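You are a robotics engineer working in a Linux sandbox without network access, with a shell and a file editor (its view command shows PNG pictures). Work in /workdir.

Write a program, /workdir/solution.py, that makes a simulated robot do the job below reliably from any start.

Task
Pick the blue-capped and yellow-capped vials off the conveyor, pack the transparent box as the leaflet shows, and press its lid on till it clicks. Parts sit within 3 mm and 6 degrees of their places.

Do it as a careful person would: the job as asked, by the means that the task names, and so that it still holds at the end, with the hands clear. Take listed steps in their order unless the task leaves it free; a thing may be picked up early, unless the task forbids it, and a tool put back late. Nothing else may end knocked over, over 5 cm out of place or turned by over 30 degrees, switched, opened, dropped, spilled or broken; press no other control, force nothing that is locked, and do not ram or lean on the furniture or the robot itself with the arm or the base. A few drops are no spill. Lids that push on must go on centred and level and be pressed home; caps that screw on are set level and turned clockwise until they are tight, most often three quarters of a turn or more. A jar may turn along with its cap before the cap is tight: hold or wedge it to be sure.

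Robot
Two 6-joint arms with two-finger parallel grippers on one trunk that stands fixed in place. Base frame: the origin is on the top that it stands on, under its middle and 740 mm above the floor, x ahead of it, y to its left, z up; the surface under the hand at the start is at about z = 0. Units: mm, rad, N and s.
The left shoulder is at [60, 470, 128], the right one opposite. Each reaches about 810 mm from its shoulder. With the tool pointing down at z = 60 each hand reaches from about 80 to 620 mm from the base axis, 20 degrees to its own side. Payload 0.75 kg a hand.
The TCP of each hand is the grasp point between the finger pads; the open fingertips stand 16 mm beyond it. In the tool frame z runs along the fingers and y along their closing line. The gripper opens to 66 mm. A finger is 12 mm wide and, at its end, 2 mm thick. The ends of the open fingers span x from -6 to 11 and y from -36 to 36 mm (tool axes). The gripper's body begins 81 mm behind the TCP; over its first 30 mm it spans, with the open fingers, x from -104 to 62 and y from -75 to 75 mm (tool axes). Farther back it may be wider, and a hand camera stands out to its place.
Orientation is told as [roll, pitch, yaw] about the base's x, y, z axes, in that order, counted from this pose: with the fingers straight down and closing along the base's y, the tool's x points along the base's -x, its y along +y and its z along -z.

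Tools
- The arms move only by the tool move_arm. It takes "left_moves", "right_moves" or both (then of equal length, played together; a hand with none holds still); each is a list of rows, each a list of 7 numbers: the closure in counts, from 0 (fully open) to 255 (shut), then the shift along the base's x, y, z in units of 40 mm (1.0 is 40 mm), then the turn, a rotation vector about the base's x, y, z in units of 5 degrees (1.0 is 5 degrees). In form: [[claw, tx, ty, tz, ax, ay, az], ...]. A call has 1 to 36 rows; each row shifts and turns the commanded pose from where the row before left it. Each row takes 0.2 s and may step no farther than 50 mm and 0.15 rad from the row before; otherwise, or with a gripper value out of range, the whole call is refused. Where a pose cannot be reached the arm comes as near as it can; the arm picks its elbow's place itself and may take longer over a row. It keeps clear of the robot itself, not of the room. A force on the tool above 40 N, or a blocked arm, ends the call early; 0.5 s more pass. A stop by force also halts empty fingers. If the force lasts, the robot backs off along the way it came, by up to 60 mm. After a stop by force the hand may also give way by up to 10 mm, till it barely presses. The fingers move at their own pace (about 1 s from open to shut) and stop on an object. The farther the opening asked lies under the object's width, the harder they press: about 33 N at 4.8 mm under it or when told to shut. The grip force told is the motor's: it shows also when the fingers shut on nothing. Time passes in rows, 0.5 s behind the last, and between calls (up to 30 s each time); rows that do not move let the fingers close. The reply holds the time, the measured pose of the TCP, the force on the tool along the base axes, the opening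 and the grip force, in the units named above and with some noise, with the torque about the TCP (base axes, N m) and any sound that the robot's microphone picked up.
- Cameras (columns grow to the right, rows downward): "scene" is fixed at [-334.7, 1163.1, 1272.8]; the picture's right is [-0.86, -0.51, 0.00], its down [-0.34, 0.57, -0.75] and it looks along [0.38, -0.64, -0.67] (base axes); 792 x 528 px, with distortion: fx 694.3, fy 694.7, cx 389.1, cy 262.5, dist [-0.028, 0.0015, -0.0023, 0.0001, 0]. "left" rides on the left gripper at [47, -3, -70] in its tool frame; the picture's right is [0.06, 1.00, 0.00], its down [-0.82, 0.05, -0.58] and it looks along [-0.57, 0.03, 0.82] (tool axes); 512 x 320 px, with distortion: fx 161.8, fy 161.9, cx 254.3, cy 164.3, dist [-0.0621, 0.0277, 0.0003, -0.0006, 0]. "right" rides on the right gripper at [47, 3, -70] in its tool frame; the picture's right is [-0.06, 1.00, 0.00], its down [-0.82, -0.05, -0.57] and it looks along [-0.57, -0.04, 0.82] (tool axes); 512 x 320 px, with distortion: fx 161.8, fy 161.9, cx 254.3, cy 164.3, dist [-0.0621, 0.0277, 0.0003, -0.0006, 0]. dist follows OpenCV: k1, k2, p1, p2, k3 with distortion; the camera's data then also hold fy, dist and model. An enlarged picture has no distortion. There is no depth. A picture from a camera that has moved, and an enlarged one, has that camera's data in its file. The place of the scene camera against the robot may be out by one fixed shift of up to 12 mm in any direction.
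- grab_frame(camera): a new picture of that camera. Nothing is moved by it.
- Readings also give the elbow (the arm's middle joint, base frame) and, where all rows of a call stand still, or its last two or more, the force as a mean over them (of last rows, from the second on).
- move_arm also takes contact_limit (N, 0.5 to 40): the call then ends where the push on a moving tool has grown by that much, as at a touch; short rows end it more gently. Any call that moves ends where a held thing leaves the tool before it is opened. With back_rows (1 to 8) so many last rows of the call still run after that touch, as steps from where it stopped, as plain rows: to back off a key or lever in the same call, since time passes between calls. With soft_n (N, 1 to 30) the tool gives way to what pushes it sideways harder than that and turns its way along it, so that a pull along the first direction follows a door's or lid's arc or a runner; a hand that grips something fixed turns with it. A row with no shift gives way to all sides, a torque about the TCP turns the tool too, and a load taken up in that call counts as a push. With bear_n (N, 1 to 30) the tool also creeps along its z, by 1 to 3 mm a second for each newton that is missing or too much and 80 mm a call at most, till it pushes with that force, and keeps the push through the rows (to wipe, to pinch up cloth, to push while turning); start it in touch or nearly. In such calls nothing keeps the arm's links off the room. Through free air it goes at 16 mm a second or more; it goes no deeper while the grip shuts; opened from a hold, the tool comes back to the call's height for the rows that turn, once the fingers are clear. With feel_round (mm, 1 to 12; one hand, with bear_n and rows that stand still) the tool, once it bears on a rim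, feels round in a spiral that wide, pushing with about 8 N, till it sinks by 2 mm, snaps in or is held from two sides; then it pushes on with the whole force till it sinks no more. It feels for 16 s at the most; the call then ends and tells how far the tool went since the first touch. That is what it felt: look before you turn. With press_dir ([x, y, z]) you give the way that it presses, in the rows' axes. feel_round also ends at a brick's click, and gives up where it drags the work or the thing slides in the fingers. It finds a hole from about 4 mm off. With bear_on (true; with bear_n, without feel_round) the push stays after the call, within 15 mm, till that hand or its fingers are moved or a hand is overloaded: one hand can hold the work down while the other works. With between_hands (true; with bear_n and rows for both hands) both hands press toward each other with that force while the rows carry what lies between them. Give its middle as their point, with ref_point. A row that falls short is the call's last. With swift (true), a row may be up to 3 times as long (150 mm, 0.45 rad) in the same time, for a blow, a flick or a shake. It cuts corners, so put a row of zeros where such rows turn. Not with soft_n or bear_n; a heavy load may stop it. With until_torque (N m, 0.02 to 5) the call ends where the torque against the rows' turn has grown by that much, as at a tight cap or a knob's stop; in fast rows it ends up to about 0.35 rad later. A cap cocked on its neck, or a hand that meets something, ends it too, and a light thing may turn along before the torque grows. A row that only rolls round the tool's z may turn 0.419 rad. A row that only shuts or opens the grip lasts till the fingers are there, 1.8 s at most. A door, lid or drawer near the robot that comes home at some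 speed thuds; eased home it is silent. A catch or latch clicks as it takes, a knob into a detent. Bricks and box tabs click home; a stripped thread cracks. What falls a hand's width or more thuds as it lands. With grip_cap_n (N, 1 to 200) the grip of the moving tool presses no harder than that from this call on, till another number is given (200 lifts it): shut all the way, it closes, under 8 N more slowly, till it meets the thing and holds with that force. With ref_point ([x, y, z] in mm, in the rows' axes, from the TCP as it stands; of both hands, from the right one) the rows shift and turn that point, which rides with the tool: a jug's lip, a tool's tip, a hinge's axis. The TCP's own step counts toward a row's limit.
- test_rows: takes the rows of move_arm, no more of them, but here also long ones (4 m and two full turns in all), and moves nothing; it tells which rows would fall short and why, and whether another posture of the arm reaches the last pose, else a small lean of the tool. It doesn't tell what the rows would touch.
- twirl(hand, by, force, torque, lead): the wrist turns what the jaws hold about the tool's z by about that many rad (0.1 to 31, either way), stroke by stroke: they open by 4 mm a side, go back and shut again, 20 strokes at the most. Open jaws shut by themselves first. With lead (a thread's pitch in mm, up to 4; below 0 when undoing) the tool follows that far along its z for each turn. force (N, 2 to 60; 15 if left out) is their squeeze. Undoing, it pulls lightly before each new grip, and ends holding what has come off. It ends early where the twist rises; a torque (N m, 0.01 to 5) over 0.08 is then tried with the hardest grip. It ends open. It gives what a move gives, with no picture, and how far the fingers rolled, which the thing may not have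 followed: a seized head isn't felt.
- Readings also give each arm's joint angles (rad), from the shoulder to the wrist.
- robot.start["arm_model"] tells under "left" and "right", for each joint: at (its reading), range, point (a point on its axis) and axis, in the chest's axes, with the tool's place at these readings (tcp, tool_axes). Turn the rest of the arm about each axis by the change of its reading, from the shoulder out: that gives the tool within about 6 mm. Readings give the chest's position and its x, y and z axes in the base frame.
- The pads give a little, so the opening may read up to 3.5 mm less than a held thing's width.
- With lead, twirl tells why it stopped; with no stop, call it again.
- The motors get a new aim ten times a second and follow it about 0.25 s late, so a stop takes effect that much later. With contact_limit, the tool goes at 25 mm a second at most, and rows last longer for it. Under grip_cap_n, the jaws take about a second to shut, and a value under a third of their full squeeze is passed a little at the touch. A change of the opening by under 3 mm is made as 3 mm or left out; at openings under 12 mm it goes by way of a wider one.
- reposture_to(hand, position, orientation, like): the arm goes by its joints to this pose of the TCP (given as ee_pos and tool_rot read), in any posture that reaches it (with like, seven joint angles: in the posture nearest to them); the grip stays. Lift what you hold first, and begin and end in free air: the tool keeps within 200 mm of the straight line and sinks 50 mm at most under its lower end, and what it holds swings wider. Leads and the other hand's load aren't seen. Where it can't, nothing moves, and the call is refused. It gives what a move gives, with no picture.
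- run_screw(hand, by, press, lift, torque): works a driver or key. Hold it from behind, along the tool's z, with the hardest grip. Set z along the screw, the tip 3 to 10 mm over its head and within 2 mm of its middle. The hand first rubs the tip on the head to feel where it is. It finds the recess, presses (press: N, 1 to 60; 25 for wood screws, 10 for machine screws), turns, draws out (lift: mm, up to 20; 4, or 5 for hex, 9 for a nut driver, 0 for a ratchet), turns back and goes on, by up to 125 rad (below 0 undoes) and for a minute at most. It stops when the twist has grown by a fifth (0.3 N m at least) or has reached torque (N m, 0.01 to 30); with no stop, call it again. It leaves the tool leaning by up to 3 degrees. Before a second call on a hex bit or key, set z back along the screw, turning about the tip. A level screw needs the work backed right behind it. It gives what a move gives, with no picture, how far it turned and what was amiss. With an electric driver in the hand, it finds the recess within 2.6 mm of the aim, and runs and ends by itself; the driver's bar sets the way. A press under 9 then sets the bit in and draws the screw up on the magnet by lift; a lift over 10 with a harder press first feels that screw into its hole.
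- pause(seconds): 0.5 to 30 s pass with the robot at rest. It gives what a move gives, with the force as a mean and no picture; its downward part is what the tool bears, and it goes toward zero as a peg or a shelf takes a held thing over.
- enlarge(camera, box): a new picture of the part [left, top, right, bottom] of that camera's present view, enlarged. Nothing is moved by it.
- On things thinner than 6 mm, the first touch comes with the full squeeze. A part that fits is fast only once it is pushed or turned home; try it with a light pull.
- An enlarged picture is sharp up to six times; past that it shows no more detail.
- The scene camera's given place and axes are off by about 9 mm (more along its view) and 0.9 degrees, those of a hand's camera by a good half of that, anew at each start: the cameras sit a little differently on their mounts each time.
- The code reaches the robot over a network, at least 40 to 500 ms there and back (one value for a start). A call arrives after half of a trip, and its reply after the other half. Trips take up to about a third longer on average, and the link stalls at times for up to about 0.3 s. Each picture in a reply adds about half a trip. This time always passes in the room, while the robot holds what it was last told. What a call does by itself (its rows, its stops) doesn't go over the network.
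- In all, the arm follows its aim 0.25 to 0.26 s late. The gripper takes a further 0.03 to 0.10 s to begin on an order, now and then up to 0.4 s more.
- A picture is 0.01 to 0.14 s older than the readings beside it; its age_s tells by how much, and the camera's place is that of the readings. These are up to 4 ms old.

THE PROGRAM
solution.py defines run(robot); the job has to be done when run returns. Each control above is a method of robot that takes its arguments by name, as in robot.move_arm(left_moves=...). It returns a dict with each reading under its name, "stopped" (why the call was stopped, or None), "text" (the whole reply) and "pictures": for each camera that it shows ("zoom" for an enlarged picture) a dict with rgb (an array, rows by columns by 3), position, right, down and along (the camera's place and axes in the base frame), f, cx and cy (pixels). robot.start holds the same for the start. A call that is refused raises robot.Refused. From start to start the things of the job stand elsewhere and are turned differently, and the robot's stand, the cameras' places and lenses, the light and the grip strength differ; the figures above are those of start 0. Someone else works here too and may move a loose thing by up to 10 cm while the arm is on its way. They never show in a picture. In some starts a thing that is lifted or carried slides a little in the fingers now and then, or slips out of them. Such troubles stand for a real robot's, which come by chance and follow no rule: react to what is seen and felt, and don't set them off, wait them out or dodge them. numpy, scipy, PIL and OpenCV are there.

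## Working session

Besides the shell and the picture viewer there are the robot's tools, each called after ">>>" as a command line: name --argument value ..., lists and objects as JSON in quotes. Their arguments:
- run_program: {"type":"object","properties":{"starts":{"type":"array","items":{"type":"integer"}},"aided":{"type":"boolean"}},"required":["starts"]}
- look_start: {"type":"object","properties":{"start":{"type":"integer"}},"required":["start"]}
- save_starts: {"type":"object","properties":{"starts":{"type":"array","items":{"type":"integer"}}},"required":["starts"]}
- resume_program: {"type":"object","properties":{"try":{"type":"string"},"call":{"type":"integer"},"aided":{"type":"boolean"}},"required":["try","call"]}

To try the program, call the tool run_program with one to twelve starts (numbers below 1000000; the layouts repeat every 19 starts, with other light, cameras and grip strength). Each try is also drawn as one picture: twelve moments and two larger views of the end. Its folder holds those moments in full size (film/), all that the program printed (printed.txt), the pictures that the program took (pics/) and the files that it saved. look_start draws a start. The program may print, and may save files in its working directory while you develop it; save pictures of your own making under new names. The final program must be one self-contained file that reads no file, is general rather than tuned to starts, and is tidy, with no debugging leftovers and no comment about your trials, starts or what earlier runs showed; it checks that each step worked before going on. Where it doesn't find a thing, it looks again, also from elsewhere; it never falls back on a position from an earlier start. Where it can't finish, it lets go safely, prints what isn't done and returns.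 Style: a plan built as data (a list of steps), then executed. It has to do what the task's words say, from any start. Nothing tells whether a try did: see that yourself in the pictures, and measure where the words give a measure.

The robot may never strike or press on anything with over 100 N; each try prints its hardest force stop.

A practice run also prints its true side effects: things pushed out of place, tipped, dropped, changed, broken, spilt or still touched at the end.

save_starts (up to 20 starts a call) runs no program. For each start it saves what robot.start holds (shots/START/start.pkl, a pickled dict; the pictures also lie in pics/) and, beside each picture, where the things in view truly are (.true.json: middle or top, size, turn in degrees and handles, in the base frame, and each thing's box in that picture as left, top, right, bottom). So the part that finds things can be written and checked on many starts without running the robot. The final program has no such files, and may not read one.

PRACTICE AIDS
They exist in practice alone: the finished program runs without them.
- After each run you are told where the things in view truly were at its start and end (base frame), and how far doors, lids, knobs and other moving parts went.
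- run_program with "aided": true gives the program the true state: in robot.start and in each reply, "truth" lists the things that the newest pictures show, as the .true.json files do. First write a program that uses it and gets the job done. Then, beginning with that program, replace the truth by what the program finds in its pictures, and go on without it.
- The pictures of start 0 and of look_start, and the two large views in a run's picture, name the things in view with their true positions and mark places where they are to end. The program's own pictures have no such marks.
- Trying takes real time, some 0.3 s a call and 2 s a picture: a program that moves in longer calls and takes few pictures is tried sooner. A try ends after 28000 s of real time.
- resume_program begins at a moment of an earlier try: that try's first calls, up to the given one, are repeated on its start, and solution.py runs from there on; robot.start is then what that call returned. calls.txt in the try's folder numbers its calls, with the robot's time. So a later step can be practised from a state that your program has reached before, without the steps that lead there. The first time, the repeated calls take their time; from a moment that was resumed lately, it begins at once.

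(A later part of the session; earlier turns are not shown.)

>>> run_program --starts '[600,601,602,603,604,605,606,607,608,609,610,611]'

```text
start 600: the program ran to its end; ended at 833 s after 463 calls; force stops 0; side effects: none; picture: runs/043_start600/film.png
truly, at the start (base frame, mm): vial insert middle [195.0, 297.0, 19.0], turned 10.0 degrees; blue-capped sample vial middle [436.0, 406.0, 74.0], turned -88.0 degrees; blue-capped sample vial middle [439.0, 324.0, 74.0], turned 95.0 degrees; yellow-capped solvent vial middle [426.0, 265.0, 74.0], turned -135.0 degrees; blue-capped sample vial middle [435.0, 222.0, 74.0], turned 2.0 degrees; blue-capped sample vial middle [435.0, 145.0, 74.0], turned -50.0 degrees; yellow-capped solvent vial middle [429.0, 83.0, 74.0], turned -91.0 degrees; blue-capped sample vial middle [425.0, 14.0, 74.0], turned -88.0 degrees; blue-capped sample vial middle [434.0, -96.0, 74.0], turned -117.0 degrees; yellow-capped solvent vial middle [434.0, -157.0, 74.0], turned -138.0 degrees; blue-capped sample vial middle [432.0, -222.0, 74.0], turned -90.0 degrees; blue-capped sample vial middle [431.0, -395.0, 74.0], turned -3.0 degrees; yellow-capped solvent vial middle [428.0, -337.0, 74.0], turned -125.0 degrees; desiccant canister middle [379.0, 32.0, 16.0], turned -115.0 degrees; transparent lid middle [143.0, -256.0, 16.0], turned -48.0 degrees; red-capped sample vial middle [434.0, -34.0, 74.0], turned -134.0 degrees
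truly, at the end (base frame, mm): vial insert middle [273.0, 26.0, 23.0], turned -90.0 degrees; blue-capped sample vial middle [313.0, 71.0, 31.0], turned -88.0 degrees; blue-capped sample vial middle [232.0, 112.0, 31.0], turned 20.0 degrees; yellow-capped solvent vial middle [272.0, 72.0, 31.0], turned -164.0 degrees; blue-capped sample vial middle [231.0, 71.0, 31.0], turned 17.0 degrees; blue-capped sample vial middle [315.0, 113.0, 31.0], turned -96.0 degrees; yellow-capped solvent vial middle [273.0, 112.0, 31.0], turned -136.0 degrees; blue-capped sample vial middle [313.0, -19.0, 31.0], turned -117.0 degrees; blue-capped sample vial middle [313.0, -61.0, 31.0], turned -91.0 degrees; yellow-capped solvent vial middle [273.0, -61.0, 31.0], turned -109.0 degrees; blue-capped sample vial middle [231.0, -61.0, 31.0], turned -30.0 degrees; blue-capped sample vial middle [231.0, -20.0, 31.0], turned -3.0 degrees; yellow-capped solvent vial middle [272.0, -20.0, 31.0], turned -80.0 degrees; desiccant canister middle [272.0, 25.0, 38.0], turned -176.0 degrees; transparent lid middle [274.0, 26.0, 72.0], turned -90.0 degrees
real 782 s, cpu 65 s, calls 463, pictures 142

start 601: the program ran to its end; ended at 855 s after 489 calls; force stops 0; side effects: none; picture: runs/043_start601/film.png
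truly, at the start (base frame, mm): vial insert middle [274.0, 366.0, 19.0], turned -179.0 degrees; blue-capped sample vial middle [440.0, 397.0, 74.0], turned 173.0 degrees; blue-capped sample vial middle [428.0, 511.0, 74.0], turned -13.0 degrees; yellow-capped solvent vial middle [425.0, 316.0, 74.0], turned -135.0 degrees; blue-capped sample vial middle [425.0, 266.0, 74.0], turned 143.0 degrees; blue-capped sample vial middle [424.0, 205.0, 74.0], turned -52.0 degrees; yellow-capped solvent vial middle [429.0, 133.0, 74.0], turned -91.0 degrees; blue-capped sample vial middle [430.0, 90.0, 74.0], turned -82.0 degrees; blue-capped sample vial middle [434.0, -46.0, 74.0], turned -117.0 degrees; yellow-capped solvent vial middle [439.0, -363.0, 74.0], turned -120.0 degrees; blue-capped sample vial middle [429.0, -152.0, 74.0], turned -92.0 degrees; blue-capped sample vial middle [427.0, -225.0, 74.0], turned -108.0 degrees; yellow-capped solvent vial middle [428.0, -287.0, 74.0], turned -125.0 degrees; desiccant canister middle [522.0, -36.0, 16.0], turned 13.0 degrees; transparent lid middle [206.0, -254.0, 16.0], turned -166.0 degrees; large transparent box middle [275.0, 75.0, 31.0], turned -90.0 degrees
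truly, at the end (base frame, mm): vial insert middle [274.0, 76.0, 23.0], turned 90.0 degrees; blue-capped sample vial middle [314.0, 163.0, 31.0], turned 98.0 degrees; blue-capped sample vial middle [232.0, 163.0, 31.0], turned -103.0 degrees; yellow-capped solvent vial middle [273.0, 122.0, 31.0], turned -162.0 degrees; blue-capped sample vial middle [314.0, 122.0, 31.0], turned 172.0 degrees; blue-capped sample vial middle [232.0, 122.0, 31.0], turned -37.0 degrees; yellow-capped solvent vial middle [273.0, 163.0, 31.0], turned -145.0 degrees; blue-capped sample vial middle [315.0, 31.0, 31.0], turned -67.0 degrees; blue-capped sample vial middle [314.0, -9.0, 31.0], turned 180.0 degrees; yellow-capped solvent vial middle [273.0, 31.0, 31.0], turned -60.0 degrees; blue-capped sample vial middle [233.0, 31.0, 31.0], turned -137.0 degrees; blue-capped sample vial middle [233.0, -9.0, 31.0], turned -48.0 degrees; yellow-capped solvent vial middle [273.0, -9.0, 31.0], turned -65.0 degrees; desiccant canister middle [274.0, 76.0, 38.0], turned 59.0 degrees; transparent lid middle [274.0, 76.0, 72.0], turned -90.0 degrees
put the desiccant into the middle of the insert: the desiccant is no longer where it was
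real 796 s, cpu 67 s, calls 489, pictures 144

start 602: the program ran to its end; ended at 916 s after 467 calls; force stops 0; side effects: none; picture: runs/043_start602/film.png
truly, at the start (base frame, mm): vial insert middle [249.0, 356.0, 19.0], turned 177.0 degrees; blue-capped sample vial middle [429.0, 487.0, 74.0], turned -86.0 degrees; blue-capped sample vial middle [426.0, 376.0, 74.0], turned -102.0 degrees; yellow-capped solvent vial middle [426.0, 315.0, 74.0], turned -135.0 degrees; blue-capped sample vial middle [432.0, 252.0, 74.0], turned -117.0 degrees; blue-capped sample vial middle [424.0, 175.0, 74.0], turned 12.0 degrees; yellow-capped solvent vial middle [429.0, 133.0, 74.0], turned -91.0 degrees; blue-capped sample vial middle [426.0, 74.0, 74.0], turned -84.0 degrees; blue-capped sample vial middle [434.0, -46.0, 74.0], turned -117.0 degrees; yellow-capped solvent vial middle [434.0, -107.0, 74.0], turned -138.0 degrees; blue-capped sample vial middle [425.0, -166.0, 74.0], turned -90.0 degrees; blue-capped sample vial middle [427.0, -225.0, 74.0], turned -108.0 degrees; yellow-capped solvent vial middle [428.0, -287.0, 74.0], turned -125.0 degrees; desiccant canister middle [512.0, 13.0, 16.0], turned 154.0 degrees; transparent lid middle [120.0, -290.0, 16.0], turned -152.0 degrees; red-capped sample vial middle [434.0, 16.0, 74.0], turned -134.0 degrees
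truly, at the end (base frame, mm): vial insert middle [276.0, 76.0, 23.0], turned -89.0 degrees; blue-capped sample vial middle [315.0, 122.0, 31.0], turned -85.0 degrees; blue-capped sample vial middle [235.0, 121.0, 31.0], turned -86.0 degrees; yellow-capped solvent vial middle [276.0, 122.0, 31.0], turned -164.0 degrees; blue-capped sample vial middle [316.0, 164.0, 31.0], turned -160.0 degrees; blue-capped sample vial middle [233.0, 162.0, 31.0], turned 58.0 degrees; yellow-capped solvent vial middle [274.0, 163.0, 31.0], turned -120.0 degrees; blue-capped sample vial middle [317.0, 31.0, 31.0], turned -69.0 degrees; blue-capped sample vial middle [317.0, -8.0, 31.0], turned -175.0 degrees; yellow-capped solvent vial middle [276.0, 30.0, 31.0], turned -122.0 degrees; blue-capped sample vial middle [235.0, -11.0, 31.0], turned -44.0 degrees; blue-capped sample vial middle [234.0, 31.0, 31.0], turned -137.0 degrees; yellow-capped solvent vial middle [277.0, -10.0, 31.0], turned -65.0 degrees; desiccant canister middle [276.0, 76.0, 38.0], turned 154.0 degrees; transparent lid middle [276.0, 76.0, 72.0], turned 90.0 degrees
put the insert into the box: the insert is no longer where it was
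real 817 s, cpu 68 s, calls 467, pictures 143

start 603: the program ran to its end; ended at 779 s after 475 calls; force stops 0; side effects: none; picture: runs/043_start603/film.png
truly, at the start (base frame, mm): vial insert middle [41.0, 278.0, 19.0], turned -17.0 degrees; blue-capped sample vial middle [387.0, 398.0, 74.0], turned -91.0 degrees; blue-capped sample vial middle [387.0, 455.0, 74.0], turned -136.0 degrees; yellow-capped solvent vial middle [389.0, 280.0, 74.0], turned -79.0 degrees; blue-capped sample vial middle [382.0, 202.0, 74.0], turned -117.0 degrees; blue-capped sample vial middle [385.0, 145.0, 74.0], turned -50.0 degrees; yellow-capped solvent vial middle [372.0, 100.0, 74.0], turned -86.0 degrees; blue-capped sample vial middle [376.0, 43.0, 74.0], turned -85.0 degrees; blue-capped sample vial middle [384.0, -96.0, 74.0], turned -117.0 degrees; yellow-capped solvent vial middle [384.0, -157.0, 74.0], turned -138.0 degrees; blue-capped sample vial middle [380.0, -224.0, 74.0], turned -85.0 degrees; blue-capped sample vial middle [377.0, -275.0, 74.0], turned -108.0 degrees; yellow-capped solvent vial middle [372.0, -389.0, 74.0], turned -17.0 degrees; desiccant canister middle [425.0, -215.0, 16.0], turned 78.0 degrees; transparent lid middle [147.0, -254.0, 16.0], turned -93.0 degrees; red-capped sample vial middle [384.0, -34.0, 74.0], turned -134.0 degrees
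truly, at the end (base frame, mm): vial insert middle [224.0, 27.0, 23.0], turned -90.0 degrees; blue-capped sample vial middle [183.0, 72.0, 31.0], turned -92.0 degrees; blue-capped sample vial middle [265.0, 73.0, 31.0], turned -151.0 degrees; yellow-capped solvent vial middle [225.0, 71.0, 31.0], turned -110.0 degrees; blue-capped sample vial middle [266.0, 113.0, 31.0], turned -162.0 degrees; blue-capped sample vial middle [184.0, 113.0, 31.0], turned -98.0 degrees; yellow-capped solvent vial middle [224.0, 113.0, 31.0], turned -116.0 degrees; blue-capped sample vial middle [184.0, -18.0, 31.0], turned -175.0 degrees; blue-capped sample vial middle [265.0, -60.0, 31.0], turned -92.0 degrees; yellow-capped solvent vial middle [224.0, -19.0, 31.0], turned -109.0 degrees; blue-capped sample vial middle [183.0, -59.0, 31.0], turned -25.0 degrees; blue-capped sample vial middle [265.0, -19.0, 31.0], turned -108.0 degrees; yellow-capped solvent vial middle [223.0, -60.0, 31.0], turned 57.0 degrees; desiccant canister middle [225.0, 26.0, 38.0], turned -27.0 degrees; transparent lid middle [225.0, 26.0, 72.0], turned -90.0 degrees
put the insert into the box: the insert is no longer where it was
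real 761 s, cpu 71 s, calls 475, pictures 147

start 604: the program ran to its end; ended at 895 s after 474 calls; force stops 0; side effects: none; picture: runs/043_start604/film.png
truly, at the start (base frame, mm): vial insert middle [221.0, 541.0, 19.0], turned 80.0 degrees; blue-capped sample vial middle [426.0, 536.0, 74.0], turned 99.0 degrees; blue-capped sample vial middle [429.0, 411.0, 74.0], turned -95.0 degrees; yellow-capped solvent vial middle [426.0, 365.0, 74.0], turned -135.0 degrees; blue-capped sample vial middle [432.0, 302.0, 74.0], turned -117.0 degrees; blue-capped sample vial middle [439.0, 235.0, 74.0], turned -153.0 degrees; yellow-capped solvent vial middle [429.0, 183.0, 74.0], turned -91.0 degrees; blue-capped sample vial middle [425.0, 118.0, 74.0], turned -86.0 degrees; blue-capped sample vial middle [428.0, 22.0, 74.0], turned 83.0 degrees; yellow-capped solvent vial middle [434.0, -57.0, 74.0], turned -138.0 degrees; blue-capped sample vial middle [437.0, -114.0, 74.0], turned -89.0 degrees; blue-capped sample vial middle [427.0, -175.0, 74.0], turned -108.0 degrees; yellow-capped solvent vial middle [438.0, -290.0, 74.0], turned 137.0 degrees; desiccant canister middle [93.0, 148.0, 16.0], turned 2.0 degrees; transparent lid middle [136.0, -196.0, 16.0], turned -131.0 degrees; large transparent box middle [275.0, 125.0, 31.0], turned -90.0 degrees
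truly, at the end (base frame, mm): vial insert middle [275.0, 126.0, 23.0], turned -90.0 degrees; blue-capped sample vial middle [232.0, 213.0, 31.0], turned 84.0 degrees; blue-capped sample vial middle [316.0, 213.0, 31.0], turned -154.0 degrees; yellow-capped solvent vial middle [274.0, 213.0, 31.0], turned 151.0 degrees; blue-capped sample vial middle [315.0, 82.0, 31.0], turned -110.0 degrees; blue-capped sample vial middle [234.0, 81.0, 31.0], turned -122.0 degrees; yellow-capped solvent vial middle [274.0, 172.0, 31.0], turned -105.0 degrees; blue-capped sample vial middle [316.0, 172.0, 31.0], turned -54.0 degrees; blue-capped sample vial middle [234.0, 170.0, 31.0], turned 144.0 degrees; yellow-capped solvent vial middle [276.0, 80.0, 31.0], turned -123.0 degrees; blue-capped sample vial middle [317.0, 40.0, 31.0], turned -58.0 degrees; blue-capped sample vial middle [235.0, 40.0, 31.0], turned -61.0 degrees; yellow-capped solvent vial middle [277.0, 40.0, 31.0], turned -161.0 degrees; desiccant canister middle [275.0, 127.0, 38.0], turned 34.0 degrees; transparent lid middle [276.0, 126.0, 72.0], turned -90.0 degrees; large transparent box middle [276.0, 126.0, 31.0], turned -90.0 degrees
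real 801 s, cpu 68 s, calls 474, pictures 147

start 605: the program ran to its end; ended at 790 s after 495 calls; force stops 0; side effects: none; picture: runs/043_start605/film.png
truly, at the start (base frame, mm): vial insert middle [292.0, 389.0, 19.0], turned 84.0 degrees; blue-capped sample vial middle [438.0, 463.0, 74.0], turned -98.0 degrees; blue-capped sample vial middle [426.0, 376.0, 74.0], turned -102.0 degrees; yellow-capped solvent vial middle [426.0, 315.0, 74.0], turned -135.0 degrees; blue-capped sample vial middle [424.0, 269.0, 74.0], turned -137.0 degrees; blue-capped sample vial middle [435.0, 195.0, 74.0], turned -50.0 degrees; yellow-capped solvent vial middle [429.0, 133.0, 74.0], turned -91.0 degrees; blue-capped sample vial middle [426.0, 74.0, 74.0], turned -84.0 degrees; blue-capped sample vial middle [434.0, -46.0, 74.0], turned -117.0 degrees; yellow-capped solvent vial middle [434.0, -107.0, 74.0], turned -138.0 degrees; blue-capped sample vial middle [430.0, -347.0, 74.0], turned 45.0 degrees; blue-capped sample vial middle [440.0, -235.0, 74.0], turned -176.0 degrees; yellow-capped solvent vial middle [428.0, -287.0, 74.0], turned -125.0 degrees; desiccant canister middle [271.0, -94.0, 16.0], turned -74.0 degrees; transparent lid middle [171.0, -246.0, 16.0], turned 149.0 degrees; red-capped sample vial middle [434.0, 16.0, 74.0], turned -134.0 degrees
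truly, at the end (base frame, mm): vial insert middle [274.0, 76.0, 23.0], turned 90.0 degrees; blue-capped sample vial middle [233.0, 122.0, 31.0], turned -98.0 degrees; blue-capped sample vial middle [314.0, 122.0, 31.0], turned -117.0 degrees; yellow-capped solvent vial middle [274.0, 122.0, 31.0], turned -165.0 degrees; blue-capped sample vial middle [315.0, 163.0, 31.0], turned -63.0 degrees; blue-capped sample vial middle [315.0, 32.0, 31.0], turned -51.0 degrees; yellow-capped solvent vial middle [275.0, 163.0, 31.0], turned -136.0 degrees; blue-capped sample vial middle [233.0, 163.0, 31.0], turned -125.0 degrees; blue-capped sample vial middle [315.0, -11.0, 31.0], turned -72.0 degrees; yellow-capped solvent vial middle [273.0, 32.0, 31.0], turned -129.0 degrees; blue-capped sample vial middle [232.0, -10.0, 31.0], turned 119.0 degrees; blue-capped sample vial middle [232.0, 31.0, 31.0], turned 153.0 degrees; yellow-capped solvent vial middle [275.0, -10.0, 31.0], turned -73.0 degrees; desiccant canister middle [274.0, 76.0, 38.0], turned -59.0 degrees; transparent lid middle [274.0, 75.0, 72.0], turned 90.0 degrees
put the insert into the box: the insert is no longer where it was
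real 746 s, cpu 68 s, calls 495, pictures 147

start 606: the program ran to its end; ended at 768 s after 456 calls; force stops 0; side effects: none; picture: runs/043_start606/film.png
truly, at the start (base frame, mm): vial insert middle [243.0, 459.0, 19.0], turned -124.0 degrees; blue-capped sample vial middle [438.0, 492.0, 74.0], turned -82.0 degrees; blue-capped sample vial middle [420.0, 418.0, 74.0], turned 28.0 degrees; yellow-capped solvent vial middle [426.0, 365.0, 74.0], turned -135.0 degrees; blue-capped sample vial middle [432.0, 302.0, 74.0], turned -117.0 degrees; blue-capped sample vial middle [438.0, 257.0, 74.0], turned 77.0 degrees; yellow-capped solvent vial middle [429.0, 183.0, 74.0], turned -91.0 degrees; blue-capped sample vial middle [421.0, 1.0, 74.0], turned 124.0 degrees; yellow-capped solvent vial middle [434.0, -57.0, 74.0], turned -138.0 degrees; blue-capped sample vial middle [436.0, -129.0, 74.0], turned -91.0 degrees; blue-capped sample vial middle [427.0, -175.0, 74.0], turned -108.0 degrees; yellow-capped solvent vial middle [420.0, -242.0, 74.0], turned 54.0 degrees; desiccant canister middle [62.0, 138.0, 16.0], turned -164.0 degrees; transparent lid middle [156.0, -262.0, 16.0], turned -69.0 degrees; red-capped sample vial middle [434.0, 66.0, 74.0], turned -134.0 degrees; large transparent box middle [275.0, 125.0, 31.0], turned -90.0 degrees
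truly, at the end (base frame, mm): vial insert middle [274.0, 124.0, 23.0], turned -90.0 degrees; blue-capped sample vial middle [315.0, 170.0, 31.0], turned -97.0 degrees; blue-capped sample vial middle [315.0, 80.0, 31.0], turned 11.0 degrees; yellow-capped solvent vial middle [275.0, 211.0, 31.0], turned 164.0 degrees; blue-capped sample vial middle [234.0, 210.0, 31.0], turned -86.0 degrees; blue-capped sample vial middle [233.0, 79.0, 31.0], turned 106.0 degrees; yellow-capped solvent vial middle [274.0, 170.0, 31.0], turned -106.0 degrees; blue-capped sample vial middle [314.0, 210.0, 31.0], turned -124.0 degrees; blue-capped sample vial middle [234.0, 169.0, 31.0], turned 64.0 degrees; yellow-capped solvent vial middle [275.0, 80.0, 31.0], turned -108.0 degrees; blue-capped sample vial middle [316.0, 38.0, 31.0], turned -61.0 degrees; blue-capped sample vial middle [233.0, 37.0, 31.0], turned -64.0 degrees; yellow-capped solvent vial middle [274.0, 38.0, 31.0], turned 113.0 degrees; desiccant canister middle [274.0, 124.0, 38.0], turned -135.0 degrees; transparent lid middle [276.0, 125.0, 72.0], turned -90.0 degrees; large transparent box middle [276.0, 125.0, 31.0], turned -90.0 degrees
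real 715 s, cpu 67 s, calls 456, pictures 144

start 607: the program ran to its end; ended at 775 s after 454 calls; force stops 0; side effects: none; picture: runs/043_start607/film.png
truly, at the start (base frame, mm): vial insert middle [127.0, 235.0, 19.0], turned -65.0 degrees; blue-capped sample vial middle [435.0, 325.0, 74.0], turned -102.0 degrees; blue-capped sample vial middle [436.0, 265.0, 74.0], turned -87.0 degrees; yellow-capped solvent vial middle [421.0, 383.0, 74.0], turned -111.0 degrees; blue-capped sample vial middle [432.0, 152.0, 74.0], turned -117.0 degrees; blue-capped sample vial middle [421.0, 82.0, 74.0], turned 57.0 degrees; yellow-capped solvent vial middle [429.0, 33.0, 74.0], turned -91.0 degrees; blue-capped sample vial middle [426.0, -26.0, 74.0], turned -84.0 degrees; blue-capped sample vial middle [434.0, -146.0, 74.0], turned -117.0 degrees; yellow-capped solvent vial middle [434.0, -207.0, 74.0], turned -138.0 degrees; blue-capped sample vial middle [428.0, -278.0, 74.0], turned -89.0 degrees; blue-capped sample vial middle [427.0, -325.0, 74.0], turned -108.0 degrees; yellow-capped solvent vial middle [428.0, -387.0, 74.0], turned -125.0 degrees; desiccant canister middle [297.0, -186.0, 16.0], turned 4.0 degrees; transparent lid middle [267.0, -340.0, 16.0], turned 151.0 degrees; red-capped sample vial middle [434.0, -84.0, 74.0], turned -134.0 degrees
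truly, at the end (base frame, mm): vial insert middle [273.0, -25.0, 23.0], turned -90.0 degrees; blue-capped sample vial middle [314.0, 61.0, 31.0], turned -163.0 degrees; blue-capped sample vial middle [231.0, 21.0, 31.0], turned -72.0 degrees; yellow-capped solvent vial middle [272.0, 21.0, 31.0], turned -158.0 degrees; blue-capped sample vial middle [231.0, 62.0, 31.0], turned -163.0 degrees; blue-capped sample vial middle [313.0, 20.0, 31.0], turned 71.0 degrees; yellow-capped solvent vial middle [273.0, 61.0, 31.0], turned -135.0 degrees; blue-capped sample vial middle [315.0, -71.0, 31.0], turned -56.0 degrees; blue-capped sample vial middle [231.0, -111.0, 31.0], turned -74.0 degrees; yellow-capped solvent vial middle [274.0, -111.0, 31.0], turned -79.0 degrees; blue-capped sample vial middle [232.0, -71.0, 31.0], turned -108.0 degrees; blue-capped sample vial middle [313.0, -112.0, 31.0], turned -33.0 degrees; yellow-capped solvent vial middle [273.0, -69.0, 31.0], turned -81.0 degrees; desiccant canister middle [274.0, -25.0, 38.0], turned 18.0 degrees; transparent lid middle [274.0, -24.0, 72.0], turned -90.0 degrees; red-capped sample vial middle [434.0, -84.0, 74.0], turned -134.0 degrees
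real 703 s, cpu 66 s, calls 454, pictures 137

start 608: the program ran to its end; ended at 992 s after 470 calls; force stops 0; side effects: none; picture: runs/043_start608/film.png
truly, at the start (base frame, mm): vial insert middle [243.0, 385.0, 19.0], turned 99.0 degrees; blue-capped sample vial middle [439.0, 426.0, 74.0], turned -99.0 degrees; blue-capped sample vial middle [428.0, 365.0, 74.0], turned -101.0 degrees; yellow-capped solvent vial middle [426.0, 315.0, 74.0], turned -135.0 degrees; blue-capped sample vial middle [432.0, 252.0, 74.0], turned -117.0 degrees; blue-capped sample vial middle [435.0, 195.0, 74.0], turned -50.0 degrees; yellow-capped solvent vial middle [429.0, 133.0, 74.0], turned -91.0 degrees; blue-capped sample vial middle [426.0, 74.0, 74.0], turned -84.0 degrees; blue-capped sample vial middle [434.0, -46.0, 74.0], turned -117.0 degrees; yellow-capped solvent vial middle [434.0, -107.0, 74.0], turned -138.0 degrees; blue-capped sample vial middle [437.0, -333.0, 74.0], turned 63.0 degrees; blue-capped sample vial middle [427.0, -225.0, 74.0], turned -108.0 degrees; yellow-capped solvent vial middle [428.0, -287.0, 74.0], turned -125.0 degrees; desiccant canister middle [125.0, -103.0, 16.0], turned 106.0 degrees; transparent lid middle [229.0, -258.0, 16.0], turned -143.0 degrees; red-capped sample vial middle [434.0, 16.0, 74.0], turned -134.0 degrees
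truly, at the end (base frame, mm): vial insert middle [273.0, 75.0, 23.0], turned -90.0 degrees; blue-capped sample vial middle [313.0, 29.0, 31.0], turned -129.0 degrees; blue-capped sample vial middle [314.0, 162.0, 31.0], turned -161.0 degrees; yellow-capped solvent vial middle [272.0, 121.0, 31.0], turned -166.0 degrees; blue-capped sample vial middle [314.0, 120.0, 31.0], turned -116.0 degrees; blue-capped sample vial middle [232.0, 121.0, 31.0], turned -21.0 degrees; yellow-capped solvent vial middle [272.0, 162.0, 31.0], turned -136.0 degrees; blue-capped sample vial middle [232.0, 162.0, 31.0], turned -128.0 degrees; blue-capped sample vial middle [232.0, 29.0, 31.0], turned -13.0 degrees; yellow-capped solvent vial middle [273.0, 30.0, 31.0], turned -110.0 degrees; blue-capped sample vial middle [313.0, -11.0, 31.0], turned 123.0 degrees; blue-capped sample vial middle [231.0, -12.0, 31.0], turned -139.0 degrees; yellow-capped solvent vial middle [272.0, -11.0, 31.0], turned -50.0 degrees; desiccant canister middle [273.0, 75.0, 38.0], turned 136.0 degrees; transparent lid middle [274.0, 75.0, 72.0], turned -90.0 degrees
put the insert into the box: the insert is no longer where it was
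real 831 s, cpu 63 s, calls 470, pictures 141

start 609: the program ran to its end; ended at 866 s after 470 calls; force stops 0; side effects: none; picture: runs/043_start609/film.png
truly, at the start (base frame, mm): vial insert middle [260.0, 364.0, 19.0], turned 36.0 degrees; blue-capped sample vial middle [421.0, 370.0, 74.0], turned 170.0 degrees; blue-capped sample vial middle [422.0, 443.0, 74.0], turned -91.0 degrees; yellow-capped solvent vial middle [426.0, 265.0, 74.0], turned -135.0 degrees; blue-capped sample vial middle [432.0, 202.0, 74.0], turned -117.0 degrees; blue-capped sample vial middle [435.0, 145.0, 74.0], turned -50.0 degrees; yellow-capped solvent vial middle [429.0, 83.0, 74.0], turned -91.0 degrees; blue-capped sample vial middle [430.0, 25.0, 74.0], turned -97.0 degrees; blue-capped sample vial middle [434.0, -96.0, 74.0], turned -117.0 degrees; yellow-capped solvent vial middle [434.0, -157.0, 74.0], turned -138.0 degrees; blue-capped sample vial middle [429.0, -225.0, 74.0], turned -98.0 degrees; blue-capped sample vial middle [427.0, -275.0, 74.0], turned -108.0 degrees; yellow-capped solvent vial middle [428.0, -337.0, 74.0], turned -125.0 degrees; desiccant canister middle [504.0, 17.0, 16.0], turned -151.0 degrees; transparent lid middle [279.0, -317.0, 16.0], turned -162.0 degrees; red-capped sample vial middle [434.0, -34.0, 74.0], turned -134.0 degrees
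truly, at the end (base frame, mm): vial insert middle [273.0, 26.0, 23.0], turned -90.0 degrees; blue-capped sample vial middle [231.0, 72.0, 31.0], turned 170.0 degrees; blue-capped sample vial middle [313.0, 113.0, 31.0], turned 178.0 degrees; yellow-capped solvent vial middle [272.0, 72.0, 31.0], turned -165.0 degrees; blue-capped sample vial middle [313.0, 70.0, 31.0], turned -101.0 degrees; blue-capped sample vial middle [232.0, 112.0, 31.0], turned -96.0 degrees; yellow-capped solvent vial middle [273.0, 113.0, 31.0], turned -135.0 degrees; blue-capped sample vial middle [313.0, -18.0, 31.0], turned -82.0 degrees; blue-capped sample vial middle [313.0, -61.0, 31.0], turned -87.0 degrees; yellow-capped solvent vial middle [272.0, -20.0, 31.0], turned -123.0 degrees; blue-capped sample vial middle [232.0, -59.0, 31.0], turned -38.0 degrees; blue-capped sample vial middle [231.0, -18.0, 31.0], turned -138.0 degrees; yellow-capped solvent vial middle [272.0, -61.0, 31.0], turned -51.0 degrees; desiccant canister middle [273.0, 25.0, 38.0], turned -136.0 degrees; transparent lid middle [274.0, 26.0, 72.0], turned -90.0 degrees
put the insert into the box: the insert is no longer where it was
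real 773 s, cpu 65 s, calls 470, pictures 143

start 610: the program ran to its end; ended at 732 s after 461 calls; force stops 0; side effects: none; picture: runs/043_start610/film.png
truly, at the start (base frame, mm): vial insert middle [168.0, 186.0, 19.0], turned 114.0 degrees; blue-capped sample vial middle [421.0, 290.0, 74.0], turned 39.0 degrees; blue-capped sample vial middle [426.0, 176.0, 74.0], turned -102.0 degrees; yellow-capped solvent vial middle [425.0, 115.0, 74.0], turned -135.0 degrees; blue-capped sample vial middle [435.0, 65.0, 74.0], turned -12.0 degrees; blue-capped sample vial middle [435.0, -5.0, 74.0], turned -50.0 degrees; yellow-capped solvent vial middle [432.0, -84.0, 74.0], turned 125.0 degrees; blue-capped sample vial middle [435.0, -135.0, 74.0], turned -86.0 degrees; blue-capped sample vial middle [434.0, -246.0, 74.0], turned -117.0 degrees; yellow-capped solvent vial middle [434.0, -307.0, 74.0], turned -138.0 degrees; blue-capped sample vial middle [430.0, -375.0, 74.0], turned -101.0 degrees; blue-capped sample vial middle [420.0, -474.0, 74.0], turned 30.0 degrees; yellow-capped solvent vial middle [424.0, -517.0, 74.0], turned 10.0 degrees; desiccant canister middle [485.0, -415.0, 16.0], turned -62.0 degrees; transparent lid middle [254.0, -430.0, 16.0], turned -28.0 degrees; red-capped sample vial middle [434.0, -184.0, 74.0], turned -134.0 degrees
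truly, at the end (base frame, mm): vial insert middle [273.0, -124.0, 23.0], turned 90.0 degrees; blue-capped sample vial middle [315.0, -39.0, 31.0], turned -5.0 degrees; blue-capped sample vial middle [232.0, -37.0, 31.0], turned -162.0 degrees; yellow-capped solvent vial middle [274.0, -38.0, 31.0], turned -180.0 degrees; blue-capped sample vial middle [233.0, -79.0, 31.0], turned -71.0 degrees; blue-capped sample vial middle [232.0, -169.0, 31.0], turned 9.0 degrees; yellow-capped solvent vial middle [273.0, -80.0, 31.0], turned 140.0 degrees; blue-capped sample vial middle [313.0, -211.0, 31.0], turned -130.0 degrees; blue-capped sample vial middle [314.0, -80.0, 31.0], turned -117.0 degrees; yellow-capped solvent vial middle [272.0, -211.0, 31.0], turned -93.0 degrees; blue-capped sample vial middle [313.0, -170.0, 31.0], turned -86.0 degrees; blue-capped sample vial middle [231.0, -211.0, 31.0], turned 120.0 degrees; yellow-capped solvent vial middle [272.0, -170.0, 31.0], turned 54.0 degrees; desiccant canister middle [273.0, -125.0, 38.0], turned -2.0 degrees; transparent lid middle [274.0, -124.0, 72.0], turned 90.0 degrees; red-capped sample vial middle [434.0, -184.0, 74.0], turned -134.0 degrees
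real 702 s, cpu 68 s, calls 461, pictures 145

start 611: the program ran to its end; ended at 917 s after 468 calls; force stops 0; side effects: none; picture: runs/043_start611/film.png
truly, at the start (base frame, mm): vial insert middle [214.0, 239.0, 19.0], turned 165.0 degrees; blue-capped sample vial middle [430.0, 346.0, 74.0], turned -91.0 degrees; blue-capped sample vial middle [426.0, 276.0, 74.0], turned -102.0 degrees; yellow-capped solvent vial middle [425.0, 215.0, 74.0], turned -135.0 degrees; blue-capped sample vial middle [432.0, 152.0, 74.0], turned -117.0 degrees; blue-capped sample vial middle [435.0, 95.0, 74.0], turned -50.0 degrees; yellow-capped solvent vial middle [429.0, 33.0, 74.0], turned -91.0 degrees; blue-capped sample vial middle [435.0, -17.0, 74.0], turned -88.0 degrees; blue-capped sample vial middle [434.0, -146.0, 74.0], turned -117.0 degrees; yellow-capped solvent vial middle [434.0, -227.0, 74.0], turned 66.0 degrees; blue-capped sample vial middle [438.0, -371.0, 74.0], turned -166.0 degrees; blue-capped sample vial middle [427.0, -325.0, 74.0], turned -108.0 degrees; yellow-capped solvent vial middle [421.0, -443.0, 74.0], turned -67.0 degrees; desiccant canister middle [543.0, -113.0, 16.0], turned -82.0 degrees; transparent lid middle [260.0, -489.0, 16.0], turned 63.0 degrees; large transparent box middle [275.0, -25.0, 31.0], turned -90.0 degrees
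truly, at the end (base frame, mm): vial insert middle [273.0, -25.0, 23.0], turned 90.0 degrees; blue-capped sample vial middle [232.0, 62.0, 31.0], turned -168.0 degrees; blue-capped sample vial middle [232.0, 21.0, 31.0], turned -88.0 degrees; yellow-capped solvent vial middle [273.0, 21.0, 31.0], turned -166.0 degrees; blue-capped sample vial middle [314.0, 61.0, 31.0], turned -148.0 degrees; blue-capped sample vial middle [315.0, 20.0, 31.0], turned -37.0 degrees; yellow-capped solvent vial middle [274.0, 62.0, 31.0], turned -137.0 degrees; blue-capped sample vial middle [314.0, -70.0, 31.0], turned -59.0 degrees; blue-capped sample vial middle [313.0, -112.0, 31.0], turned -89.0 degrees; yellow-capped solvent vial middle [274.0, -71.0, 31.0], turned 94.0 degrees; blue-capped sample vial middle [231.0, -70.0, 31.0], turned 178.0 degrees; blue-capped sample vial middle [231.0, -111.0, 31.0], turned -123.0 degrees; yellow-capped solvent vial middle [272.0, -112.0, 31.0], turned 6.0 degrees; desiccant canister middle [273.0, -24.0, 38.0], turned -23.0 degrees; transparent lid middle [274.0, -24.0, 72.0], turned 90.0 degrees; red-capped sample vial middle [434.0, -84.0, 74.0], turned -134.0 degrees
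real 785 s, cpu 65 s, calls 468, pictures 143
```

```bash
cd /workdir && ls && wc -l src/*.py && awk 'length>120' src/*.py && python st.py 043 q | tail -40
```

```text
band.py
cal18.py
cams.py
cmp.py
dev
devlib.py
edit.py
explib.py
geo.py
ins.py
kin.py
lag.py
lay.py
mk.sh
mkres.py
old
pics
plot.py
pv.py
rp.py
runs
shape.py
shots
slides.py
solution.py
src
st.py
start0
sv.py
sv2.py
sv3.py
sv4.py
sv5.py
t1.py
t10.py
t11.py
t12.py
t13.py
t14.py
t15.py
t16.py
t17.py
t18.py
t19.py
t2.py
t20.py
t21.py
t22.py
t23.py
t24.py
t25.py
t26.py
t27.py
t28.py
t29.py
t3.py
t30.py
t31.py
t32.py
t33.py
t34.py
t35.py
t36.py
t37.py
t38.py
t39.py
t4.py
t40.py
t41.py
t42.py
t43.py
t44.py
t45.py
t46.py
t47.py
t48.py
t49.py
t5.py
t50.py
t51.py
t52.py
t53.py
t54.py
t55.py
t56.py
t6.py
t7.py
t8.py
t9.py
tidy1.py
tmp
tools_common.py
view.py
vw.py
world.py
   23 src/00_head.py
   76 src/10_geometry.py
  244 src/20_arm.py
  247 src/30_vision.py
  215 src/40_parts.py
  300 src/50_bench.py
  253 src/60_hands.py
  201 src/70_job.py
   44 src/90_plan.py
 1603 total
== 043_start600
== 043_start601
 413 r d c8.4 L25 | None
      [417] TROUBLE the desiccant is no longer where it was
      
 449 r l c2.5 L25 | (x-1.4 y0.3 h24.2 s-25 r-0.2 0.96) w13.3 1.0 1.7 1.6 1.5[z+6] 0.7[z+4] <NO 0.7@5> 1.3 1.2 1.0 1.5 0.3[z+3] <0.2@4> 0.7 <0.6@1> snap
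== 043_start602
  30 l i c0.4 L0 | None
      [36] TROUBLE the insert is no longer where it was
      
== 043_start603
  30 l i c0.8 L0 | None
      [36] TROUBLE the insert is no longer where it was
      
== 043_start604
== 043_start605
  30 l i c0.3 L0 | None
      [36] TROUBLE the insert is no longer where it was
      
 231 l b c4.3 L20 | 1.1 (x0.9 y0.0 h37.2 s-20 r-0.4 0.99) w22.4 H0.7 1.1 H0.2 0.9 0.8 0.3 0.6 UNSEEN <NO 0.9@7> H0.5 0.9 H0.0 1.1 0.9 0.6 0.3 UNSEEN <NO 0.2@8> H0.4 0.6 H0.2 0.8 1.5 0.7 0.7 (x0.3 y-0.1 h37.5 s-20 r-0.5 0.52) <0.9@8> 0.4 <0.7@1>
 458 r l c4.5 L25 | (x-0.7 y0.1 h22.7 s-25 r-0.2 0.91) w13.3 1.5 0.3 0.2[z+8] <NO 0.2@9> 2.4 0.7 1.4[z+3] <1.6@4> 1.3[z+3] 0.7 <0.6@1> snap
== 043_start606
== 043_start607
== 043_start608
  30 l i c0.1 L0 | None
      [36] TROUBLE the insert is no longer where it was
      
 433 r l c1.3 L25 | 0.7 (x0.5 y0.1 h22.7 s-25 r0.4 0.89) w13.3 1.9[z-4] 0.6 0.6[z+5] <NO 0.6@6> 0.8[z+6] 0.7 0.5 <0.5@3> 0.9 <0.7@1> snap
== 043_start609
  30 l i c1.0 L0 | None
      [36] TROUBLE the insert is no longer where it was
      
== 043_start610
 262 l b c2.1 L15 | 2.5 (x-0.9 y-0.2 h35.9 s-14 r0.0 1.00) w22.4 H2.3 3.6[z-5] H0.4 1.7 0.7 1.5[z+6] <NO 1.5@13> H0.4 0.8 H0.4 0.8[z-3] 0.3 0.7[z+3] <0.1@9> 0.9 <0.9@-0>
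== 043_start611
 295 r b c1.4 L10 | 1.2 (x1.8 y0.1 h35.5 s-10 r0.0 1.00) w22.4 H2.6 1.3 kept 0.4 0.9 <0.8@8> 0.7 (x2.0 y0.1 h35.3 s-10 r-0.0 0.62) <0.9@0>
 319 r b c2.6 L15 | 1.4 (x1.7 y0.1 h37.3 s-15 r0.0 0.98) w22.2 H3.2 0.7 kept 0.4 1.0 (x1.9 y0.1 h37.1 s-15 r-0.1 0.72) <0.9@6> 1.1 <1.3@0>
 367 l b c2.7 L15 | (x-0.2 y-0.0 h37.8 s-15 r-0.1 1.00) w22.2 H1.7 1.6 kept 1.6 0.2 0.4 <0.7@5> 0.4 (x-0.0 y-0.0 h37.7 s-15 r-0.3 0.66) <0.1@1>
 429 r l c2.4 L10 | (x-0.3 y0.1 h23.0 s-10 r0.2 0.87) w13.3 1.4 1.6 0.8 0.8[z-3] 0.9[z+4] <NO 0.9@5> 0.4 0.7 0.8 0.2 0.6 <0.4@2> <0.4@2> snap
transfers 186 blocked 7
```

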